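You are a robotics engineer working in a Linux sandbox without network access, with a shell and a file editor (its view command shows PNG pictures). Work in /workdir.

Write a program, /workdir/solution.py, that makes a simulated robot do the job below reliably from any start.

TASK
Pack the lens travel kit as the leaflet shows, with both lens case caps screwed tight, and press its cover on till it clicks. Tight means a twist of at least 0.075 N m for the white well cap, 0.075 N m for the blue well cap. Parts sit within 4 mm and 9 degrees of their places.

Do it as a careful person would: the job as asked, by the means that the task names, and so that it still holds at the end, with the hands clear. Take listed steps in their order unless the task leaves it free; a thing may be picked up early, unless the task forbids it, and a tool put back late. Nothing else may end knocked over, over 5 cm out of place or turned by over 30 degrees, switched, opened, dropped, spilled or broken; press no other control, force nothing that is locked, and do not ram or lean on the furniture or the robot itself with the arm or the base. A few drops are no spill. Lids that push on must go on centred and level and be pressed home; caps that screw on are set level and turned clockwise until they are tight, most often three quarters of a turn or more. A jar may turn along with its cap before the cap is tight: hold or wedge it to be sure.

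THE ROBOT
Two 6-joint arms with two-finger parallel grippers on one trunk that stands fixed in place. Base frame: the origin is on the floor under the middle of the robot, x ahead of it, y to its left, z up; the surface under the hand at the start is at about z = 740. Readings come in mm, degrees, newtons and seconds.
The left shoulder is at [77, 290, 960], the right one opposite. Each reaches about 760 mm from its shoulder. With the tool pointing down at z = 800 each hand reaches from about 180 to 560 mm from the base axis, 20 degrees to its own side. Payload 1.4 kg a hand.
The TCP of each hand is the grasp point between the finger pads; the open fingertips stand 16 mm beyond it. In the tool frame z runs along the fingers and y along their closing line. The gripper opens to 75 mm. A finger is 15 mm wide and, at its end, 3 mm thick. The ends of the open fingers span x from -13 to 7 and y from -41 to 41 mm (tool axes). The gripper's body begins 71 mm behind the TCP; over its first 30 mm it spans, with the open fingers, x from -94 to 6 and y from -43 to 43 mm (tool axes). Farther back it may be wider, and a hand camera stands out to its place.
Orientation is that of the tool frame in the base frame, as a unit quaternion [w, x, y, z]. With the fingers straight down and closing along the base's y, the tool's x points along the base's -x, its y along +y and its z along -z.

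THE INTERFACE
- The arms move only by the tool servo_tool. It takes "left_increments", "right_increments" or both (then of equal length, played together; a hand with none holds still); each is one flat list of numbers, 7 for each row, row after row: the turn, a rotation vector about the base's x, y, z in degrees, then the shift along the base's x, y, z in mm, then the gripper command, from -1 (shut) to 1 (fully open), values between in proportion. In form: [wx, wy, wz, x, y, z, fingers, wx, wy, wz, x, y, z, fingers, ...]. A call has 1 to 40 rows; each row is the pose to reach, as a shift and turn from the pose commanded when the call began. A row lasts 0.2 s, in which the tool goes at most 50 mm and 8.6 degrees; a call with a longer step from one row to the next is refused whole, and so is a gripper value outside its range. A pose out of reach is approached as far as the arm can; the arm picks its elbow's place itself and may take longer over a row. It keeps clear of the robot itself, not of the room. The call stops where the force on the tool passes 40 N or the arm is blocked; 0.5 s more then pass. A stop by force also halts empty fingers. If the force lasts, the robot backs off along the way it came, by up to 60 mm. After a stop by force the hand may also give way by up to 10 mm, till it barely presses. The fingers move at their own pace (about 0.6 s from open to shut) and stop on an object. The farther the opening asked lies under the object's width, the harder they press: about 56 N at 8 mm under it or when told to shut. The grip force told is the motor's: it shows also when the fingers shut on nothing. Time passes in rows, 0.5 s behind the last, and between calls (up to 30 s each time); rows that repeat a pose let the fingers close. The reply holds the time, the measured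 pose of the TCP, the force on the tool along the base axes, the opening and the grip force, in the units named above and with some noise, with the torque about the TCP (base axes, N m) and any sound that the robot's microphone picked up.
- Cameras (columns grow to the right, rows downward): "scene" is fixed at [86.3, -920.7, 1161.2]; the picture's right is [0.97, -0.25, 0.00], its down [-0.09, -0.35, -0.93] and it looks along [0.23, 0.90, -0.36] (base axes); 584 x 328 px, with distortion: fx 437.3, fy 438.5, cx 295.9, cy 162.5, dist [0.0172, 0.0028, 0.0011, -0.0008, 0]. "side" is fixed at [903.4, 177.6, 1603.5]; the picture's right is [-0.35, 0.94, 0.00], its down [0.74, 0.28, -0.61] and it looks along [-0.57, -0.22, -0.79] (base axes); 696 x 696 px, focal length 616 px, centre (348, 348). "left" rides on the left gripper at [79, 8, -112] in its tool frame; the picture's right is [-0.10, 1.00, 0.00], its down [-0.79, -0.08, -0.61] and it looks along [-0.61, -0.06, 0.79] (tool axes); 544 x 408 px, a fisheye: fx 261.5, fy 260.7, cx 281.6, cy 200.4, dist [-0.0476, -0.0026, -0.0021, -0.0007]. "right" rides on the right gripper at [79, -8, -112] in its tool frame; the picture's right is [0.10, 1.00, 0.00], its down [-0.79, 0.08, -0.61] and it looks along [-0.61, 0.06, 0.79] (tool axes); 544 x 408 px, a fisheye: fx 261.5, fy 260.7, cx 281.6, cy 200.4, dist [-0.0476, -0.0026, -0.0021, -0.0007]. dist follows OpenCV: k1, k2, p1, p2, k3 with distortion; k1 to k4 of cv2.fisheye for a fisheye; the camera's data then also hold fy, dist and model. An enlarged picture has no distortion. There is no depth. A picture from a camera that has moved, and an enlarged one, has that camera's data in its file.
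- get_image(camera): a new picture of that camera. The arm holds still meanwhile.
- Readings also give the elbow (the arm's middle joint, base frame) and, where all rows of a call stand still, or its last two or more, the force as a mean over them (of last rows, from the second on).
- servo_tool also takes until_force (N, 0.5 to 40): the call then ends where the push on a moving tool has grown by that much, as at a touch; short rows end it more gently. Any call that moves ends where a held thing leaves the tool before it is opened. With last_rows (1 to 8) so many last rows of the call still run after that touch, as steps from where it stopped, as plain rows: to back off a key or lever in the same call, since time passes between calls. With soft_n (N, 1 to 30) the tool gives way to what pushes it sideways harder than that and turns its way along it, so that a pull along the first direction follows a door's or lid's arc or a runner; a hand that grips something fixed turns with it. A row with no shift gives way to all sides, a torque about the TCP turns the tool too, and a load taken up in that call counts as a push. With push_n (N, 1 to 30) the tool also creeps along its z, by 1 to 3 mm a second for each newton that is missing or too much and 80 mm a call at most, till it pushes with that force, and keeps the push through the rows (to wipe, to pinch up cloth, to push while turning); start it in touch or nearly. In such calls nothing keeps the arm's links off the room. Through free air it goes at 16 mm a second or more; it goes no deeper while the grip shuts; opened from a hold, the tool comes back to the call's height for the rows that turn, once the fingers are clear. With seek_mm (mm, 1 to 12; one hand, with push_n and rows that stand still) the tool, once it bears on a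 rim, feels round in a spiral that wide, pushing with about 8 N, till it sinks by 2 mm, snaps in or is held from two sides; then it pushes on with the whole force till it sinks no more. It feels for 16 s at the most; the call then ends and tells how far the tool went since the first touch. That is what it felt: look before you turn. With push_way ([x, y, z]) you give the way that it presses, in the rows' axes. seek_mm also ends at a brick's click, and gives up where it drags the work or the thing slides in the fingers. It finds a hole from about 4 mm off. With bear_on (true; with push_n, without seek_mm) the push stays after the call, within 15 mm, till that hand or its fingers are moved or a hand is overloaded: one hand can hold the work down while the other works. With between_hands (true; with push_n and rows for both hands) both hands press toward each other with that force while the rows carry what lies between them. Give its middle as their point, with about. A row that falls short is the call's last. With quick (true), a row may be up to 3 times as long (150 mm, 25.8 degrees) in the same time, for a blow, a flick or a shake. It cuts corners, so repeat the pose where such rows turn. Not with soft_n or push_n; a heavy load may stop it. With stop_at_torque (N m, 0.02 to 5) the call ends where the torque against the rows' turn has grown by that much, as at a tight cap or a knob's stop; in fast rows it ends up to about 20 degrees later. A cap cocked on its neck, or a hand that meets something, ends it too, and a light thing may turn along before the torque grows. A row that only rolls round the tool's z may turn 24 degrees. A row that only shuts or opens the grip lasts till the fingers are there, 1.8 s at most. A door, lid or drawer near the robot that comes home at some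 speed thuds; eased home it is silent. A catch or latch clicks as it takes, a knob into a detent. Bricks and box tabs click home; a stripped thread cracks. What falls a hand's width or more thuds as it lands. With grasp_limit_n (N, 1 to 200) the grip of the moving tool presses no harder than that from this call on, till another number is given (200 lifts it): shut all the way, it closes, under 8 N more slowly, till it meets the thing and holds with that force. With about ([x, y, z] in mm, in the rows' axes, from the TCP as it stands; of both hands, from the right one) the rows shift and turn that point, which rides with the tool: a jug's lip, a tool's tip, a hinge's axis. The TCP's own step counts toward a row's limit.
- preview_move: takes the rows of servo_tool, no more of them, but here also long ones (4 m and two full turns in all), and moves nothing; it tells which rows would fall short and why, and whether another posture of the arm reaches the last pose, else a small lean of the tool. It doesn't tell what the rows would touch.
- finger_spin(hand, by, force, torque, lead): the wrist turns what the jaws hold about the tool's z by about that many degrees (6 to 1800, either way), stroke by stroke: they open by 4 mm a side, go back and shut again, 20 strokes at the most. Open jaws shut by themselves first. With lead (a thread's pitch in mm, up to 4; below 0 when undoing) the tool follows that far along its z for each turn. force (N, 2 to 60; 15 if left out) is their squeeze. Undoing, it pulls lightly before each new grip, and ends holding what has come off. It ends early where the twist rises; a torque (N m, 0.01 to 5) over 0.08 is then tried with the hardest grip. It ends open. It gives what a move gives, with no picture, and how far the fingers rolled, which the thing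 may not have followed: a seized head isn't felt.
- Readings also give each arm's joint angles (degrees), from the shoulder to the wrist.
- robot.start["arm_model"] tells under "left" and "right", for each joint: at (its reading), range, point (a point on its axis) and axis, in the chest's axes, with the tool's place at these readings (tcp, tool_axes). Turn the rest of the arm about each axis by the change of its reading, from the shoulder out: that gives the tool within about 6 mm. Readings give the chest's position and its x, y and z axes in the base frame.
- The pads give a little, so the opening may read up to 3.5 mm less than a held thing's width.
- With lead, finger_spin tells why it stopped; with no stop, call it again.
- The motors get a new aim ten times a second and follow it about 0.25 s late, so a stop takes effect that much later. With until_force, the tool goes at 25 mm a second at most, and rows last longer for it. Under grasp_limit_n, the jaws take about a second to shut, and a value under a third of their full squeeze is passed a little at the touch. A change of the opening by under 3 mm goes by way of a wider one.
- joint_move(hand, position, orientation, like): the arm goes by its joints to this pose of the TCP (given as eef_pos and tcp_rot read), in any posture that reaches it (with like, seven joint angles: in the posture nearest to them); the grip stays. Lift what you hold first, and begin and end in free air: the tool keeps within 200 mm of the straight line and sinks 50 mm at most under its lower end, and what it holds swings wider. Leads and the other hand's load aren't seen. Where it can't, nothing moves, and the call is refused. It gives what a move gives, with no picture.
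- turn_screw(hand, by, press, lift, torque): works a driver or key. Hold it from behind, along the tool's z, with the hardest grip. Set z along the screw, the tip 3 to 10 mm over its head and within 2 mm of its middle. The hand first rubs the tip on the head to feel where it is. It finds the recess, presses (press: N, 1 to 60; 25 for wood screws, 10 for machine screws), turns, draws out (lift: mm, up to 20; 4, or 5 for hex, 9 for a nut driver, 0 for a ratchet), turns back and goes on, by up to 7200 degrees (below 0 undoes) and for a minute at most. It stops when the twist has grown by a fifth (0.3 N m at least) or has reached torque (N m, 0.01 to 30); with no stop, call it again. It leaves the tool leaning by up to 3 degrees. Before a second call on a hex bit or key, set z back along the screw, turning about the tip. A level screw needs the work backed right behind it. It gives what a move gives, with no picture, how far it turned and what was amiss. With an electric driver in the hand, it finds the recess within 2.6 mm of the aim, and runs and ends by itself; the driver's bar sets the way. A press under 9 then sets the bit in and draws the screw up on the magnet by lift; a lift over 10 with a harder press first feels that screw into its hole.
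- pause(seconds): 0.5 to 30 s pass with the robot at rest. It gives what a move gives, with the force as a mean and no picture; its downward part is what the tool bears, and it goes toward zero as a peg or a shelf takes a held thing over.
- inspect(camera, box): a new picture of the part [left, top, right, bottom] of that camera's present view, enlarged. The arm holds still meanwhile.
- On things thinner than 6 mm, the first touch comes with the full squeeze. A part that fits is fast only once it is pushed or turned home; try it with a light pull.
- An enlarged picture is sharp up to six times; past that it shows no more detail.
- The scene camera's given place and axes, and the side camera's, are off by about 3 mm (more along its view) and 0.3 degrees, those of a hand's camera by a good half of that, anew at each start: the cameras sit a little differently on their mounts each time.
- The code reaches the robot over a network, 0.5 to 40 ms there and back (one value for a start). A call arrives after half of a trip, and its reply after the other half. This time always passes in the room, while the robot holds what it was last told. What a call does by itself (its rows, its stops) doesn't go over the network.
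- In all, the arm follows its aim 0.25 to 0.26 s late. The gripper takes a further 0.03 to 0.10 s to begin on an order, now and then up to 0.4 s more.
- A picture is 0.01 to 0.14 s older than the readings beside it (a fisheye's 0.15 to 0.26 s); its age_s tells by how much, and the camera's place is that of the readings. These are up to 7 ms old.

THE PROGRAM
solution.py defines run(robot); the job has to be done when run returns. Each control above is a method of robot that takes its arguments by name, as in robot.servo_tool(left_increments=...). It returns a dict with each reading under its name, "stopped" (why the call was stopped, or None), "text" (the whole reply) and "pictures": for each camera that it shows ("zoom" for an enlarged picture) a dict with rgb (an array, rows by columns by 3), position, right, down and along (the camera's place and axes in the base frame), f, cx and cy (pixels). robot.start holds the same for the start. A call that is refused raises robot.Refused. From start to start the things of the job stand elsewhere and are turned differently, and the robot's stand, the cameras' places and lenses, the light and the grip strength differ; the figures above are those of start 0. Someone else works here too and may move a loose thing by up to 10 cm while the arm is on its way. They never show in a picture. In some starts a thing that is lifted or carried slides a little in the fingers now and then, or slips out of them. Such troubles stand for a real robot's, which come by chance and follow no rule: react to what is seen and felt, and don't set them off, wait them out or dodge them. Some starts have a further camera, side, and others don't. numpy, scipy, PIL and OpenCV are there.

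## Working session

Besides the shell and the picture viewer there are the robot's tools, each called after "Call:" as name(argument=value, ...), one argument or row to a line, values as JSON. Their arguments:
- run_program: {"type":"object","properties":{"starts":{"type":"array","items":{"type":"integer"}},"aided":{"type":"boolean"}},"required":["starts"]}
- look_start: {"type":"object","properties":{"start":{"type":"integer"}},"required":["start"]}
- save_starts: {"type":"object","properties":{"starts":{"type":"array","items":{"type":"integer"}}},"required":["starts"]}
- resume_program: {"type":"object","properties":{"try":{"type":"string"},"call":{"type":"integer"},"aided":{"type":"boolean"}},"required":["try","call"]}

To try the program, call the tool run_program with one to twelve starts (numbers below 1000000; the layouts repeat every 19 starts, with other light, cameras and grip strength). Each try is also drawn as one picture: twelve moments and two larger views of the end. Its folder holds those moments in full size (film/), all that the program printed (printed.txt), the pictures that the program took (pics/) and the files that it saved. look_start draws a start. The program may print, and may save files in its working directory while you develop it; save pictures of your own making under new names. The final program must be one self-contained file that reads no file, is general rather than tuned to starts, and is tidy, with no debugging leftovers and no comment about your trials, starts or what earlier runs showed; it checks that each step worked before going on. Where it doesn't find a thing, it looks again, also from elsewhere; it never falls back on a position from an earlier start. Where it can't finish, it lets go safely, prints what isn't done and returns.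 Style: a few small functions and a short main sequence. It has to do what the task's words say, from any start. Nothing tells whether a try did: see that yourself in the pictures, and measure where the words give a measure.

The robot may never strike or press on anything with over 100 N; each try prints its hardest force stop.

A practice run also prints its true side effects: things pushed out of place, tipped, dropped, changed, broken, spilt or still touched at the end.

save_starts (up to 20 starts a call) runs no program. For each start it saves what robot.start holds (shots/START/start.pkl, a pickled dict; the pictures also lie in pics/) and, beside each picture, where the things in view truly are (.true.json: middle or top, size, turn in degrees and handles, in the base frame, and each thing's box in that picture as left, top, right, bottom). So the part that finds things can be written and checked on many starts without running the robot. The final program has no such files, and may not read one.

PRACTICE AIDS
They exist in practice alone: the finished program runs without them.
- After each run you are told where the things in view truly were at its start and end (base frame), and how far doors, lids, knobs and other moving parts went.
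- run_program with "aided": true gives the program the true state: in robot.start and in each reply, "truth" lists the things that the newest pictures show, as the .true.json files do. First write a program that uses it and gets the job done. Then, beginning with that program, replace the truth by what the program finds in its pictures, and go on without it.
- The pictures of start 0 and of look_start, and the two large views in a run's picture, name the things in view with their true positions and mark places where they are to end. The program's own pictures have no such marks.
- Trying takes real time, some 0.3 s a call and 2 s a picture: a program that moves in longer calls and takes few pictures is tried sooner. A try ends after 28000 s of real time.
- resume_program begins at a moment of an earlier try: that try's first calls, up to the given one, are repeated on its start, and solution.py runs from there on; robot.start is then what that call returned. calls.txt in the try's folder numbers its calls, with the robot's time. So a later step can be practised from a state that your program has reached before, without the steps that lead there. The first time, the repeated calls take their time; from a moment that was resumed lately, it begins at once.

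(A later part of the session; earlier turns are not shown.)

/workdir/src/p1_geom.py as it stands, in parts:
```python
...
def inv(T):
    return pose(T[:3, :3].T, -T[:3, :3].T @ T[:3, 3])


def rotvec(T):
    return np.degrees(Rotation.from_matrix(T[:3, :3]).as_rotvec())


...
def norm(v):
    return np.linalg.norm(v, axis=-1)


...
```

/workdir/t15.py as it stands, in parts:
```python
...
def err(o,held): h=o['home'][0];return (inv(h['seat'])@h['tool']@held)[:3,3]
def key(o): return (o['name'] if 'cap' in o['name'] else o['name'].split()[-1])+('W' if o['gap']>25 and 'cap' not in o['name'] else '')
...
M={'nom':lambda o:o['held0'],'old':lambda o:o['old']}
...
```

```bash
cd /workdir && cat > q.py <<'E'
from t15 import *
for o in O:
    if o['name']=='cover':
        e=(lambda h:err(o,h)) if o['home'] else (lambda h:(inv(o['held0'])@h)[:3,3])
        if o['home'] and abs(e(o['held0'])[2]+1)<2.5 and abs(e(M['1.5'](o))[2]+1)<1.5: continue
        print(o['run'],o['n'],o['gap'],o['pts'],'nom',e(o['held0']),'old',e(o['old']),rotvec(inv(o['held0'])@o['old']))
        for k in [(1.5,1),(2.5,2)]: print('   ',*['%d/%.2f z%.1f s%.0f |'%(c['count'],c['support'],e(c['held'])[2],c['d'][1]) for c in o['c'][k]])
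E
python3 q.py
```

```text
037_start206 781 15.6 [56, 26] nom [ 0.3 -1.1  4.2] old [-0.9 -1.1  0.6] [ 0.0  1.6 -0.0]
    89/0.94 z1.6 s2 | 89/0.94 z1.5 s2 | 92/0.94 z0.7 s1 | 94/0.93 z-0.0 s1 | 48/0.61 z5.7 s0 | 57/0.59 z2.1 s-8 | 78/0.80 z3.2 s9 |
    88/0.94 z1.6 s2 | 89/0.94 z1.4 s2 | 91/0.93 z0.8 s2 | 92/0.93 z0.7 s1 | 49/0.60 z4.6 s0 | 75/0.77 z0.5 s-1 | 81/0.84 z2.2 s6 |
040_start211 785 15.2 [68] nom [ 0.3 -0.7  5.2] old [ 1.3 -0.6  0.9] [ 0.1  0.2  0.0]
    29/0.42 z4.9 s-0 | 71/0.95 z1.4 s0 | 73/0.96 z0.4 s-0 | 72/0.95 z-0.6 s-1 | 26/0.40 z7.2 s-0 | 53/0.79 z4.2 s-10 | 41/0.59 z5.6 s10 |
    30/0.43 z5.4 s-0 | 71/0.95 z1.4 s0 | 71/0.95 z0.6 s-0 | 72/0.95 z-0.1 s-1 | 27/0.41 z7.3 s-1 | 53/0.79 z4.3 s-9 | 41/0.59 z6.0 s10 |
040_start215 783 15.6 [49, 66] nom [ 0.0  0.0  0.0] old [-1.3  9.5  3.3] [ 6.9  0.8 -0.3]
    78/0.70 z2.7 s1 | 80/0.72 z2.7 s1 | 36/0.30 z-1.6 s0 | 20/0.14 z-7.8 s0 | 78/0.72 z3.1 s1 | 45/0.39 z0.1 s-9 | 67/0.56 z1.0 s9 |
    81/0.73 z2.9 s2 | 81/0.73 z2.9 s2 | 37/0.31 z-0.2 s3 | 33/0.24 z-2.6 s1 | 77/0.71 z3.1 s1 | 50/0.45 z1.2 s-4 | 67/0.57 z1.7 s6 |
040_start216 791 15.5 [57, 34] nom [-0.0 -1.8 -4.0] old [-1.2 -1.9 -2.0] [-0.0  0.8  0.0]
    82/0.96 z-2.2 s1 | 82/0.98 z-2.2 s1 | 59/0.66 z-4.1 s-1 | 29/0.23 z-14.5 s-0 | 84/1.00 z-1.9 s1 | 58/0.69 z-5.1 s-9 | 57/0.56 z-4.1 s10 |
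    83/0.98 z-2.0 s1 | 83/0.99 z-2.0 s1 | 81/0.96 z-2.2 s1 | 29/0.23 z-14.1 s-1 | 83/0.99 z-1.8 s1 | 67/0.79 z-4.4 s-6 | 57/0.57 z-3.9 s8 |
040_start220 796 15.7 [57, 49] nom [ 5.2  1.0 -5.0] old [ 2.2  1.2 -2.5] [ 0.1  0.4  0.0]
    86/0.86 z-2.5 s0 | 86/0.86 z-2.5 s0 | 61/0.56 z-4.9 s-0 | 36/0.26 z-13.6 s0 | 88/0.88 z-2.3 s0 | 60/0.56 z-5.5 s-10 | 65/0.55 z-4.3 s10 |
    88/0.88 z-2.3 s0 | 88/0.88 z-2.3 s0 | 87/0.87 z-2.6 s0 | 50/0.38 z-9.3 s1 | 88/0.88 z-2.2 s1 | 62/0.61 z-5.0 s-8 | 66/0.57 z-3.8 s8 |
040_start221 803 55.2 [88, 1] nom [-0.1  0.7  3.3] old [ 0.4 -0.2 -1.0] [-0.5 -0.3 -0.0]
    0/0.00 z3.3 s0 | 82/0.67 z-1.0 s-0 | 82/0.67 z-1.1 s-0 | 46/0.32 z-6.7 s-0 | 0/0.00 z7.3 s0 | 78/0.66 z0.4 s-10 | 74/0.59 z-0.8 s9 |
    0/0.00 z3.3 s0 | 80/0.66 z-1.0 s-1 | 81/0.66 z-1.0 s-1 | 47/0.33 z-6.6 s-2 | 0/0.00 z7.3 s0 | 77/0.64 z0.2 s-9 | 81/0.65 z-1.2 s5 |
040_start222 871 55.6 [93, 71] nom [ 0.0 -3.5  0.6] old [-0.1 -2.7  0.3] [-1.7 -0.0 -0.0]
    97/0.60 z0.7 s-0 | 96/0.59 z0.7 s-0 | 0/0.00 z-4.4 s0 | 0/0.00 z-9.4 s0 | 97/0.60 z0.9 s-0 | 91/0.58 z2.2 s-9 | 99/0.60 z1.4 s10 |
    98/0.61 z0.4 s-0 | 97/0.60 z0.4 s-0 | 0/0.00 z-4.4 s0 | 0/0.00 z-9.4 s0 | 97/0.60 z0.5 s-0 | 93/0.59 z1.8 s-7 | 98/0.60 z1.3 s9 |
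```

```bash
cd /workdir && export OMP_NUM_THREADS=1 OPENBLAS_NUM_THREADS=1; while pgrep -f "python3 cv.py" >/dev/null; do sleep 5; [ $SECONDS -gt 520 ] && break; done; python3 t14.py 0 1; ls tmp/h_0* | wc -l; cat > q.py <<'E'
from t15 import *
def pick(o,k,L,use=range(7),mode=0):
    C=[o['c'][k][i] for i in use];L=L if len(o['pts'])>1 and o['pts'][1]>15 or mode<1 else L/3
    a=max(C,key=lambda c:c['count']*np.exp(-norm(c['d']*[.5,.5,.5,1,1,1])/L))
    return a['held'] if a['support']>.4 else o['held0']
N={'nom':M['nom'],'old':M['old'],'1.5':M['1.5']}
for k in [(1,1),(1.5,1),(2.5,2)]:
    for L in (15,30,60): N[k,L]=lambda o,k=k,L=L:pick(o,k,L)
N['one']=lambda o:pick(o,(1.5,1),40,mode=1)
N['no swing']=lambda o:pick(o,(1.5,1),30,range(5))
S=[o for o in O if o['home']];K=np.array([key(o) for o in S])
for n,f in N.items():
    e=np.array([err(o,f(o)) for o in S])
    for k in set(K): e[K==k,2]-=np.median(e[K==k,2])
    w=np.argsort(-abs(e[:,2]))[:5]
    print(n,np.sqrt((e**2).mean(0)).round(2).tolist(),abs(e).max(0),*['%s/%s %.1f'%(S[i]['run'][-3:],K[i][:3]+K[i][-1],e[i,2]) for i in w])
E
python3 q.py
```

```text
20
nom [1.54, 1.59, 1.18] [ 11.9   6.4   6.8] 211/covr 6.8 205/covr 6.4 206/covr 5.7 204/wips 4.6 204/bliW 4.3
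old [1.11, 1.29, 0.93] [ 5.5  4.3  6.4] 222/blir -6.4 204/blir 4.6 214/whip 4.4 216/blir -4.1 202/bliW 4.0
1.5 [1.13, 1.32, 0.89] [ 5.2  4.7  6.2] 211/covr 6.2 202/covW 4.2 205/wips -4.0 202/bliW -3.9 222/blir -3.8
((1, 1), 15) [1.34, 1.4, 0.85] [ 11.9   5.8   4.3] 204/wips 4.3 207/bliW 3.7 202/bliW 3.5 202/bliW -3.4 206/covr 3.2
((1, 1), 30) [1.35, 1.35, 0.82] [ 11.9   5.0   3.9] 202/bliW 3.9 204/bliW 3.4 202/bliW -3.0 211/covr 2.9 222/blir -2.8
((1, 1), 60) [1.43, 1.34, 0.99] [ 11.9   5.0   8.9] 214/whip -8.9 220/blir -4.6 212/blir -4.1 202/bliW 4.1 204/bliW 3.6
((1.5, 1), 15) [1.14, 1.37, 0.85] [ 5.5  5.2  4.2] 204/bliW 4.2 204/wips 4.0 222/blir -3.7 202/bliW -3.7 207/bliW 3.2
((1.5, 1), 30) [1.2, 1.32, 0.83] [ 5.5  4.3  4.4] 204/bliW 4.4 212/blir -4.0 222/blir -3.7 202/bliW 3.5 202/bliW -3.5
((1.5, 1), 60) [1.22, 1.32, 1.01] [ 5.5  4.3  8.7] 214/whip -8.7 212/wand -4.6 212/blir -4.4 202/bliW 4.1 212/blir -4.0
((2.5, 2), 15) [1.17, 1.32, 0.85] [ 5.2  5.2  4.3] 214/whip -4.3 204/bliW 4.0 202/bliW -3.9 222/blir -3.6 207/bliW 3.5
((2.5, 2), 30) [1.2, 1.3, 0.92] [ 5.2  4.5  8.5] 214/whip -8.5 204/bliW 3.8 202/bliW -3.7 212/blir -3.6 222/blir -3.6
((2.5, 2), 60) [1.25, 1.3, 0.93] [ 5.2  4.5  8.5] 214/whip -8.5 216/whip -5.2 204/bliW 3.8 202/bliW -3.7 212/blir -3.6
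one [1.21, 1.31, 0.82] [ 5.5  4.3  4.6] 204/bliW 4.6 212/blir -4.1 202/bliW 3.6 202/bliW -3.3 220/blir -3.1
no swing [1.28, 1.36, 0.87] [ 11.9   5.2   4.3] 204/bliW 4.3 212/blir -4.0 222/blir -3.7 202/bliW -3.6 207/bliW 3.3
```

```bash
cd /workdir && export OMP_NUM_THREADS=1 OPENBLAS_NUM_THREADS=1; while [ $(ls tmp/cv_0* | wc -l) -lt 24 ]; do sleep 5; [ $SECONDS -gt 500 ] && break; done; sleep 3; python3 t14.py 0 1; ls tmp/h_0* | wc -l; cat > q.py <<'E'
from t15 import *
def pick(o,k,L,a,b,single=1):
    C=o['c'][k];L=L if len(o['pts'])>1 and o['pts'][1]>15 else L/single
    x=max(C,key=lambda c:c['count']**a*c['support']**b*np.exp(-norm(c['d']*[.5,.5,.5,1,1,1])/L))
    return x['held'] if x['support']>.4 else o['held0']
N={'nom':M['nom'],'old':M['old']}
for a,b in ((1,0),(0,1),(.5,.5)):
    for L,s in ((20,1),(30,1),(50,1),(40,3)): N[a,b,L,s]=lambda o,a=a,b=b,L=L,s=s:pick(o,(1.5,1),L,a,b,s)
S=[o for o in O if o['home']];K=np.array([key(o) for o in S])
for n,f in N.items():
    e=np.array([err(o,f(o)) for o in S])
    for k in set(K): e[K==k,2]-=np.median(e[K==k,2])
    w=np.argsort(-abs(e[:,2]))[:4];sw=np.array([norm(rotvec(inv(o['held0'])@f(o))) for o in S])
    print(n,np.sqrt((e**2).mean(0)).round(2).tolist(),abs(e).max(0),*['%s/%s %.1f'%(S[i]['run'][-3:],K[i][:3]+K[i][-1],e[i,2]) for i in w],dict(collections.Counter(k[:3]+k[-1] for k in K[sw>4.5])))
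E
python3 q.py
```

```text
21
nom [1.54, 1.58, 1.18] [ 11.9   6.4   6.8] 211/covr 6.8 205/covr 6.4 206/covr 5.7 204/wips 4.6 {}
old [1.11, 1.28, 0.93] [ 5.5  4.3  6.4] 222/blir -6.4 204/blir 4.6 214/whip 4.4 216/blir -4.0 {'bliW': 9, 'blir': 2}
(1, 0, 20, 1) [1.13, 1.33, 0.83] [ 5.5  4.7  4.3] 204/bliW 4.3 222/blir -3.7 202/bliW -3.6 202/bliW 3.3 {'bliW': 2, 'mirr': 1}
(1, 0, 30, 1) [1.2, 1.31, 0.85] [ 5.5  4.3  4.4] 204/bliW 4.4 212/blir -4.0 222/blir -3.7 202/bliW 3.5 {'bliW': 4, 'mirr': 2, 'blir': 3}
(1, 0, 50, 1) [1.19, 1.31, 0.98] [ 5.5  4.3  8.7] 214/whip -8.7 212/blir -4.5 202/bliW 4.1 212/blir -4.0 {'bliW': 8, 'mirr': 2, 'blir': 3, 'blup': 1}
(1, 0, 40, 3) [1.2, 1.3, 0.83] [ 5.5  4.3  4.6] 204/bliW 4.6 212/blir -4.0 202/bliW 3.6 202/bliW -3.3 {'bliW': 5, 'mirr': 2, 'blir': 3}
(0, 1, 20, 1) [1.15, 1.36, 0.87] [ 5.5  5.2  4.2] 204/bliW 4.2 204/wips 4.1 202/bliW -3.7 207/bliW 3.2 {'mirr': 2}
(0, 1, 30, 1) [1.14, 1.33, 0.84] [ 5.5  4.7  4.3] 204/bliW 4.3 202/bliW -3.6 202/bliW 3.3 205/blir 3.2 {'bliW': 2, 'mirr': 2}
(0, 1, 50, 1) [1.18, 1.34, 0.84] [ 5.5  4.7  4.3] 204/bliW 4.3 202/bliW -3.6 202/bliW 3.3 220/blir -3.1 {'bliW': 4, 'mirr': 2, 'blir': 3}
(0, 1, 40, 3) [1.18, 1.34, 0.85] [ 5.5  4.7  4.3] 204/bliW 4.3 202/bliW -3.6 202/bliW 3.3 220/blir -3.1 {'bliW': 3, 'mirr': 2, 'blir': 3}
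(0.5, 0.5, 20, 1) [1.14, 1.33, 0.82] [ 5.5  4.7  4.3] 204/bliW 4.3 202/bliW -3.6 202/bliW 3.3 205/bliW 3.0 {'bliW': 1, 'mirr': 1}
(0.5, 0.5, 30, 1) [1.19, 1.33, 0.8] [ 5.5  4.7  4.3] 204/bliW 4.3 202/bliW -3.6 202/bliW 3.3 220/blir -3.1 {'bliW': 3, 'mirr': 2, 'blir': 3}
(0.5, 0.5, 50, 1) [1.18, 1.3, 0.84] [ 5.5  4.2  4.6] 204/bliW 4.6 202/bliW 3.6 202/bliW -3.3 205/blir 3.2 {'bliW': 5, 'mirr': 2, 'blir': 3}
(0.5, 0.5, 40, 3) [1.18, 1.31, 0.81] [ 5.5  4.3  4.4] 204/bliW 4.4 202/bliW 3.5 202/bliW -3.5 220/blir -3.1 {'bliW': 4, 'mirr': 2, 'blir': 3}
```

```bash
cd /workdir && cat src/p7_skills.py
```

```text
# ---------------------------------------------------------------- handling a part

TIGHT = 0.18  # N m; well over what the caps need, as the torque is only reckoned from the motors


class Errand:
    """The way of one part, from where it stands to its seat. held is its pose in the tool's frame."""

    def __init__(self, bench, part):
        self.bench, self.part, self.planner = bench, part, Planner(bench, part)
        self.hand, self.held, self.turned = None, None, 0

    @property
    def seat(self):
        return self.bench.kit.pose @ self.part.seat

    def close_on(self, width):
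        self.hand.grip(0)
        print('     gap', self.hand.gap, self.hand.reply[self.hand.side + '_grasp_force'])  #D
        if not self.part.holds[0].width - 3.5 < self.hand.gap < width + 0.5:
            self.hand.grip(self.hand.gap + 8)
            raise Trouble('the fingers missed it')

    def hover(self, part, tool):
        """Comes down over this pose on a part, and makes sure of the part's place on the way."""
        hand, views = self.hand, []
        T, part.pose = part.pose, None
        for go in (hand.fly, hand.move):
            go(shift(z=42) @ T @ tool)
            views.insert(0, self.bench.look_at(hand, part, T))
            old = T  #D
            T = stand(views, part, T, 8).pose
            print('     pre %.2f %.2f' % (stand(views[:1], part, T, 3).score, paint_share(views[0], part, T)), change(old, T), 'z %.1f' % T[2, 3])  #D
            if stand(views[:1], part, T, 3).score < 0.35 or paint_share(views[0], part, T) < 0.15:
                raise Trouble(f'lost sight of the {part.name}')
        part.pose = T

    def approach(self, grip):
        self.hand = grip.hand
        self.bench.use(self.hand)
        self.hand.opening = self.planner.opening(grip.width, self.part.pose @ grip.reach)
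        self.hover(self.part, grip.reach)

    def pick(self, grip):
        part, hand = self.part, self.hand
        T, part.pose = part.pose, None
        hand.settle(T @ grip.reach)
        self.close_on(grip.width)
        x, _, z = (inv(hand.pose) @ T @ grip.reach)[:3, 3]
        self.held, part.showing = shift(x, 0, z) @ inv(grip.tool), part.solids
        hand.move(shift(z=25) @ hand.pose, step=8)

    def measure(self, guess, spread, both=True):
        """Fits the part against the kit, and gives the pictures too.

        The guess is a function, since the kit and the hand are set right first.
        """
        bench, hand, other = self.bench, self.hand, self.bench.other_hand(self.hand)
        solids = [apply(guess(), corners) for corners, _ in self.part.showing]
        gripper = list(apply(hand.pose, finger_solids(hand.gap) + hand.body))
        bench.follow_kit(hand, solids)
        views = [bench.look_at(hand, self.part, guess())]
        if both and bench.sight_kit(other, solids + gripper):
            views.append(bench.look_at(other, self.part, guess(), gripper))
        starts = [(0, 3), (0, 9)] + [(-4, 3), (4, 3)] * int(self.part.size[2] > 20)
        fits = [fit(views, self.part.showing, guess() @ shift(z=z), spread, reach) for z, reach in starts]
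        seen = max(fits, key=lambda seen: seen.count - abs((seen.pose - guess())[2, 3]))
        print('     seen %.2f' % seen.support, [len(trace(v, self.part.showing, seen.pose, 1)) for v in views], change(guess(), seen.pose))  #D
        return seen, views

    def slid(self, views):
        """The best fit of the part if it has slid or swung a good way in the fingers."""
        pads, swings = self.hand.pose @ shift(z=10), ((0, 0), (-10, 0), (10, 0), (0, -14), (0, 14))
        guesses = [shift(z=-z) @ pads @ turn(*swing) @ shift(z=-10) @ self.held for swing in swings for z in (0, 7, 14)]
        return max((fit(views, self.part.showing, T, [6, 6, 3, 3, 3, 4], 6) for T in guesses), key=lambda f: f.count)

    def sight_held(self, both=True):
        """Looks how the part sits in the fingers. It shifts and swivels along the pads more easily than across them."""
        across = self.held[1, :3] ** 2
        turns = [3, 3, 3] if self.part.solids is CASE else [*(0.3 + across[:2] * min(3, self.part.size[2] / 15)), 0.1]
        spread = np.r_[turns, (2.5 if both else 1) / (1 + 3 * across ** 4)]
        seen, views = self.measure(lambda: self.hand.pose @ self.held, spread, both)
        if self.hand.gap < 2:
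            raise Trouble('it slipped out of the fingers')
        slid = self.slid(views) if len(views) > 1 else seen
        if slid.count > 1.25 * seen.count and slid.support > max(0.7, seen.support + 0.15):
            print('NOTE slid %.2f' % slid.support, change(self.hand.pose @ self.held, slid.pose).round())  #D
            seen = slid
        if seen.support > 0.4:
            self.held = inv(self.hand.pose) @ seen.pose

    def over_seat(self, height):
        """The part's pose so high over its seat; it leans a little if the arm would else be stretched."""
        tool = self.hand.eased(shift(z=height) @ self.seat @ inv(self.held), 36)
        return pose((tool @ self.held)[:3, :3], self.seat[:3, 3] + [0, 0, height])

    def sunk_below(self, T):
        """How far the part is below this pose, if it is not beside it."""
        off = (T - self.hand.pose @ self.held)[:3, 3]
        return off[2] if norm(off[:2]) < 13 else -np.inf

    def peck(self, aim, choice):
        """Lowers the part onto its seat's mouth.

        A snug part comes down leaning and a little short, so that its lowest edge drops in. It is then slid, with
        little weight on it, against the far wall and set upright. The last push is straight down, so that a bevel
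        can lead it in. choice picks one of the ways in that the hand has room for.
        """
        def tool(depth, leaning, short):
            tilt = np.degrees(np.cross([0, 0, 1], 1.4 * leaning / self.part.size))
            return aim @ shift(*-2 * short) @ shift(z=-depth) @ turn(*tilt) @ inv(self.held)

        ways = np.unique([np.r_[self.part.snug * signs, 0] for signs in itertools.product((-1, 1), repeat=2)], axis=0)
        none = np.zeros(3)
        costs = np.minimum([self.planner.cost(self.hand, tool(0, way, none), self.hand.gap, 0, 8) for way in ways], 1e3)
        way = short = ways[costs.argsort()[choice % np.sum(costs < costs.min() + 5)]]
        stages = [(-8, way, short, none, 0), (4, way, short, none, 1)]
        for along in [along for along in np.diag(way)[::-1] if along.any()]:
            short = short - along
            push = 1.4 * (way - short + along)
            stages += [(4, way, short, push, 1), (1, way, short, push, 0.3), (1, way, short, push, 0.3)]
        stages += [(6, way, none, 2.8 * unit(way), 2), (6, none, none, 1.5 * unit(way), 2.5), (7, none, none, none, 4)]
        self.hand.play_out(*(self.hand.pushing(tool(*stage), aim[:3, :3] @ (push - [0, 0, down]))
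                             for *stage, push, down in stages), step=3.5)
        print('     peck', way[:2], (inv(self.seat) @ aim)[:2, 3], change(np.eye(4), inv(self.seat) @ self.hand.pose @ self.held))  #D

    def carry(self):
        """Brings the part high over its seat, and follows if the kit is moved meanwhile."""
        for _ in range(3):
            before = self.seat
            self.hand.fly(self.seat @ inv(self.held), 945 if self.part.solids is HANDLE else CRUISE)
            self.sight_held(both=False)
            if norm((self.seat - before)[:3, 3]) < 10:
                return

    def insert(self):
        """Measures the part just over its seat, feels for the mouth in a widening spiral and pushes the part home."""
        hand = self.hand
        depth = -self.part.seat[2, 3] if self.part.seat[2, 3] < 0 else 9
        hand.move(self.over_seat(depth + 60) @ inv(self.held))
        for choice, repeat in itertools.product(range(16), (False, True)):
            hand.move(*(self.over_seat(depth + z) @ inv(self.held) for z in (25, 8)), step=12)
            hand.rest()
            if not repeat:
                self.sight_held()
                aside = apply(turn(z=137 * choice), [0.85 * math.sqrt(choice), 0, 0])
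            mouth = self.over_seat(depth)
            self.peck(shift(*aside) @ mouth, choice)
            if self.sunk_below(mouth) > np.clip(depth / 2, 4, 7):
                hand.play_out(hand.pushing(self.over_seat(-1) @ inv(self.held), [0, 0, -3]), step=4)
                print('     home', change(np.eye(4), inv(self.seat) @ hand.pose @ self.held))  #D
                if self.sunk_below(self.seat) > -max(4.5, 0.4 * depth):
                    return
            miss = aside + (mouth - hand.pose @ self.held)[:3, 3]
            aside[:2] += np.clip(miss[:2] / 2, -2, 2)
            hand.move(shift(z=5 + miss[2]) @ hand.pose, step=6)
        raise Trouble('it would not go in')

    def let_go(self):
        hand = self.hand
        hand.send(hand.path([shift(z=-3) @ hand.reading], 10))
        hand.grip(self.planner.opening(hand.gap + 1, hand.pose))
        hand.move(shift(z=40) @ hand.pose, step=10)

    def regrip(self):
        """Grips the part anew in its seat, where a hand has the longest clockwise stroke ahead of it."""
        bench, planner = self.bench, self.planner
        self.let_go()
        bench.follow_kit(self.hand, self.part.hulls(self.seat))
        costs = planner.costs(self.seat, False)[:, :1]
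        strokes = np.cumprod([turned(costs, -angle) < 15 for angle in range(0, 195, 15)], axis=0).sum(0)
        costs[bench.hands.index(self.hand)] -= 3
        self.hand, tool, _, width = planner.cheapest(costs - 2 * strokes + (np.array(TILTS)[:, None] / 18) ** 2)
        height = 0 if self.hand is bench.working else CRUISE
        bench.use(self.hand)
        self.hand.opening, self.held = planner.opening(width, self.seat @ tool), inv(tool)
        self.hand.fly(shift(z=30) @ self.seat @ tool, height)
        bench.follow_kit(self.hand, self.part.hulls(self.seat))
        self.hand.settle(self.seat @ tool)
        self.close_on(width)

    def twist(self):
        """Presses the cap down and turns it clockwise; tells how far, and whether it met the set torque."""
        hand, start = self.hand, self.hand.pose
        arc = (self.seat @ turn(z=-angle) @ inv(self.seat) @ start for angle in np.arange(0, 200, 2.5))
        arc = itertools.takewhile(lambda T: self.planner.cost(hand, shift(z=3) @ T, hand.gap, 0, 0) < 20, arc)
        commands = [hand.pushing(T, [0, 0, -CAP_PRESS]) for T in arc]
        hand.play_out(*commands[:1], step=8)
        why = hand.send(commands, stop_at_torque=TIGHT)
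        return (20 - heading(hand.pose @ inv(start))) % 360 - 20, 'torque' in (why or '')

    def screw_tight(self):
        """Turns the cap, stroke by stroke, till a fresh grip meets the set torque at once."""
        for _ in range(10):
            self.regrip()
            angle, tight = self.twist()
            self.turned += angle
            print('     twist', self.hand.side, 'tilt %.0f turn %.0f' % (180 - lean(self.hand.pose), angle), tight, self.hand.gap, (inv(self.seat) @ self.hand.pose @ self.held)[:3, 3])  #D
            if tight and angle < 15:
                if self.turned < 200:
                    raise Trouble('it jammed on its neck')
                return
        raise Trouble('it did not get tight')

    def clicked(self):
        """Whether the part was heard to snap on, and has not popped off since."""
        heard = ' '.join(self.bench.sounds).split('pop')[-1]
        return 'snap' in heard or 'click' in heard

    def press_home(self):
        """Presses on the cover, harder each time, till it has clicked."""
        if self.hand.opening:
            self.regrip()
        hand, T = self.hand, self.hand.pose
        for force in (12, 18, 25):
            hand.send(hand.path([hand.pushing(T, [0, 0, -force])] * 2, 6))
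            if self.clicked():
                return
        raise Trouble('it did not click')

    def check_seated(self):
        """Looks, if need be from several sides, whether the part sits in its place, and notes where it stands."""
        part, hand = self.part, self.hand
        part.showing = sunk(part.solids, -part.seat[2, 3])
        for place in self.bench.kit_stations(hand):
            seen, _ = self.measure(lambda: self.seat, [2, 2, 0.5, 1, 1, 3])
            off = change(self.seat, seen.pose)
            if seen.support > 0.3:
                part.pose, part.packed = seen.pose, norm(off[:3]) < 8 and norm(off[3:]) < 4
            if part.packed:
                return
            hand.fly(station(hand, *place))
        part.inserted = part.fastening is not None
        raise Trouble('it does not sit in its place')

    def set_down(self, T):
        self.hand.fly(T @ inv(self.held))
        self.hand.move(*(shift(z=z) @ T @ inv(self.held) for z in (20, -5)), step=8)
        self.let_go()

    def sweep(self, far):
        """Sweeps a far thing nearer with the part, if there is room for that, and puts the part back."""
        place = shift(*far.pose[:3, 3])
        cost, grip, stroke = self.planner.sweep(place)
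        print('== sweep', far.name, REC.n, cost, far.pose[:3, 3])  #D
        if cost > 1000:
            return
        self.approach(grip)
        home, stroke = self.part.pose, inv(far.pose) @ place @ stroke
        self.pick(grip)
        try:
            self.hover(far, stroke[0])
            stroke, far.pose = far.pose @ stroke, None
            self.hand.settle(stroke[0])
            self.hand.move(*stroke[1:], stroke[-2], shift(z=40) @ stroke[-2], step=5)
        finally:
            self.set_down(home)
        self.bench.look_round()

    def deliver(self):
        """Takes the part into its seat, or to a stopover."""
        part = self.part
        for _ in range(2):  # An awkward grip is chosen anew after the close look.
            cost, grip, stopover = self.planner.plan()
            print('==', part.name, REC.n, grip.hand.side, 'cost %.1f width %d tilt %.0f z %.0f' % (cost, grip.width, 180 - lean(grip.tool), grip.tool[2, 3]), part.pose[:3, 3], 'HOP' * (stopover is not None))  #D
            if cost > 1000:
                part.pose = None
                raise Trouble('no hand gets at it')
            self.approach(grip)
            if cost < 8:
                break
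        self.pick(grip)
        if stopover is not None:
            return self.set_down(stopover)
        part.seat = self.planner.best_seat(grip, self.held)
        self.bench.sounds.clear()
        self.carry()
        self.insert()
        part.inserted = True

    def finish(self):
        """Makes the inserted part fast, lets go of it and checks it."""
        if self.part.fastening == 'thread':
            self.screw_tight()
        if self.part.fastening == 'click':
            self.press_home()
        self.let_go()
        if self.part.fastening == 'click' and not self.clicked():
            raise Trouble('it popped off again')
        self.check_seated()
```

```bash
cd /workdir && cat t14.py && cat src/p8_main.py && cat build.sh && cat ss.sh && cat rec.py
```

```text
# t14.py k : all candidate in-hand fits for the cached cases -> tmp/h_run.pkl
from t12 import *
PADS=shift(z=10)
SET=[(1,1),(1.5,1),(2.5,2)]
STARTS=[(0,0,3),(0,0,9),(-5,0,3),(-10,0,3),(4,0,3),(-3,-10,6),(-3,10,6)]
def cands(o,c,s,sw,starts=STARTS):
    V=c['V'];p=P[o['name']];rel=inv(PADS)@o['held0'];pads=c['tool']@PADS
    solids=[(apply(rel,k),paint) for k,paint in p.solids];a=3 if p.solids is CASE else .2
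    out=[]
    for z,y,reach in starts:
        f=fit(V,solids,shift(z=z)@pads@turn(y=y),[a,max(a,sw),a,s,.6,s],reach)
        out.append(dict(held=inv(c['tool'])@f.pose@rel,count=f.count,support=f.support,d=change(np.eye(4),inv(pads)@f.pose)))
    return out
if __name__=='__main__':
  for f in sorted(glob.glob('tmp/cv_0*.pkl'))[int(sys.argv[1])::int(sys.argv[2])]:
    g=f.replace('cv_','h_')
    if os.path.exists(g): continue
    OUT=[]
    for o in pickle.load(open(f,'rb')):
        if len(o['held'])<2: continue
        c=o['held'][1];c['V']=[mk(d) for d in c['views']]
        OUT.append(dict(run=o['run'],name=o['name'],n=c['n'],gap=c['V'][0].gap,held0=o['held0'],old=c['held'],tool=c['tool'],home=o['home'],pts=[len(trace(v,P[o['name']].solids,c['tool']@o['held0'],1)) for v in c['V']],c={k:cands(o,c,*k) for k in SET}))
        del c['V']
    pickle.dump(OUT,open(g,'wb'))
def back_off(hand):
    """Lowers what the hand may hold till it rests, lets go and rises."""
    if hand.opening == 0 and hand.gap > 2:
        for _ in range(25):
            if hand.send(hand.path([shift(z=-8) @ hand.command], 8)) or (hand.reading - hand.command)[2, 3] > 6:
                break
    hand.grip(max(hand.opening, hand.gap + 8))
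    hand.send(hand.path([hand.pushing(hand.eased(shift(z=60) @ hand.pose))], 10))


def draw_near(bench, wipes):
    """Before the wipes are packed, they serve to bring bottles within reach that stand too far for a sure grip."""
    for part in [part for part in bench.parts if 'bottle' in part.name] * 2:
        bench.find(part)
        place = part.pose[:3, 3]
        tools = [shift(*place) @ tool_on_part(part.holds[0], bearing(place - hand.base), 70) for hand in bench.hands]
        if all(hand.posture(tool)[1] < 28 for hand, tool in zip(bench.hands, tools)):
            bench.find(wipes)
            Errand(bench, wipes).sweep(part)


def pack(bench, part):
    for _ in range(5):
        try:
            if not part.inserted:
                if part.solids is WIPES:
                    draw_near(bench, part)
                bench.find(part)
                share_out(bench, part.name)
                errand = Errand(bench, part)
                errand.deliver()
            if part.inserted:
                errand.finish()
        except Trouble as trouble:
            print(f'Trouble with the {part.name}: {trouble}.')
            print('TROUBLE', REC.n)  #D
            part.failures.append((bench.working, bench.working.pose))
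            back_off(bench.working)
        if part.packed:
            return
    raise Trouble(f'the {part.name} could not be packed')


def run(robot):
    bench = Bench(robot)
    try:
        bench.survey()
        for part in bench.parts:
            pack(bench, part)
        bench.use(None)
        print('The kit is packed and its cover has clicked on.')
    except (Trouble, robot.Refused) as trouble:
        back_off(bench.working)
        print(f'Stopped: {trouble}. Not done:', ', '.join(part.name for part in bench.parts if not part.packed))
#!/bin/bash
# build.sh files... -> development build; build.sh -> final
cd /workdir
if [ -n "$1" ]; then cat src/p[0-9]_*.py "$@" > solution.py; else cat src/p[0-9]_*.py | grep -v '#D$' > solution.py; fi
python3 -m py_compile solution.py
#!/bin/bash
python3 su.py "$1" | sed -E 's/ seen0.[45][0-9]//g; s/ pre0.5[0-9]//g; s/ c1[0-9]\.[0-9]//g; s/ P[02]( |$)/\1/g; s/ \| [a-z]+@[0-9]+[lr][0-9]+ \|/ |/g; s/ \| [a-z]+@[0-9]+[lr][0-9]+ \|/ |/g;s/ \| [a-z]+@[0-9]+[lr][0-9]+ \|/ |/g;s/ \| [a-z]+@[0-9]+[lr][0-9]+ \|/ |/g;s/ \| [a-z]+@[0-9]+[lr][0-9]+ \|/ |/g; s/The kit is packed and its cover has clicked on./DONE/' | cut -c1-900


import pickle, traceback, time
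np.set_printoptions(precision=2,suppress=True,linewidth=170)
class Rec:
    def __init__(s,robot):
        s.r=robot; s.start=robot.start; s.Refused=robot.Refused; s.n=0; s.files=0; s.log=[('start',{},s.pack(robot.start))]
    def pack(s,r):
        return {a:({c:{d:(cv2.imencode('.png',e)[1] if d=='rgb' else e) for d,e in p.items()} for c,p in b.items()} if a=='pictures' else b) for a,b in r.items()}
    def flush(s):
        pickle.dump(s.log,open('log%02d.pkl'%s.files,'wb')); s.files+=1; s.log=[]
    def __getattr__(s,name):
        def call(**k):
            r=getattr(s.r,name)(**k); s.n+=1
            s.log.append((name,k,s.pack(r)))
            if len(s.log)>=100: s.flush()
            extra=[l for l in r['text'].split('\n') if not l.startswith(('head pan','time','left_','right_','chest','left joints allow','right joints allow','stops so far'))]
            if extra and name not in('inspect','get_image'): print('   TEXT',s.n,name,extra)
            return r
        return call
_run=run
def run(robot):
    global REC
    REC=robot=Rec(robot);t0=time.time();err=''
    try: _run(robot)
    except Exception: err=traceback.format_exc()[-700:]
    robot.flush()
    print(err+'\n'*3000+'calls %d real %.0f cpu %.0f'%(robot.n,time.time()-t0,time.process_time()),err[-80:])
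```

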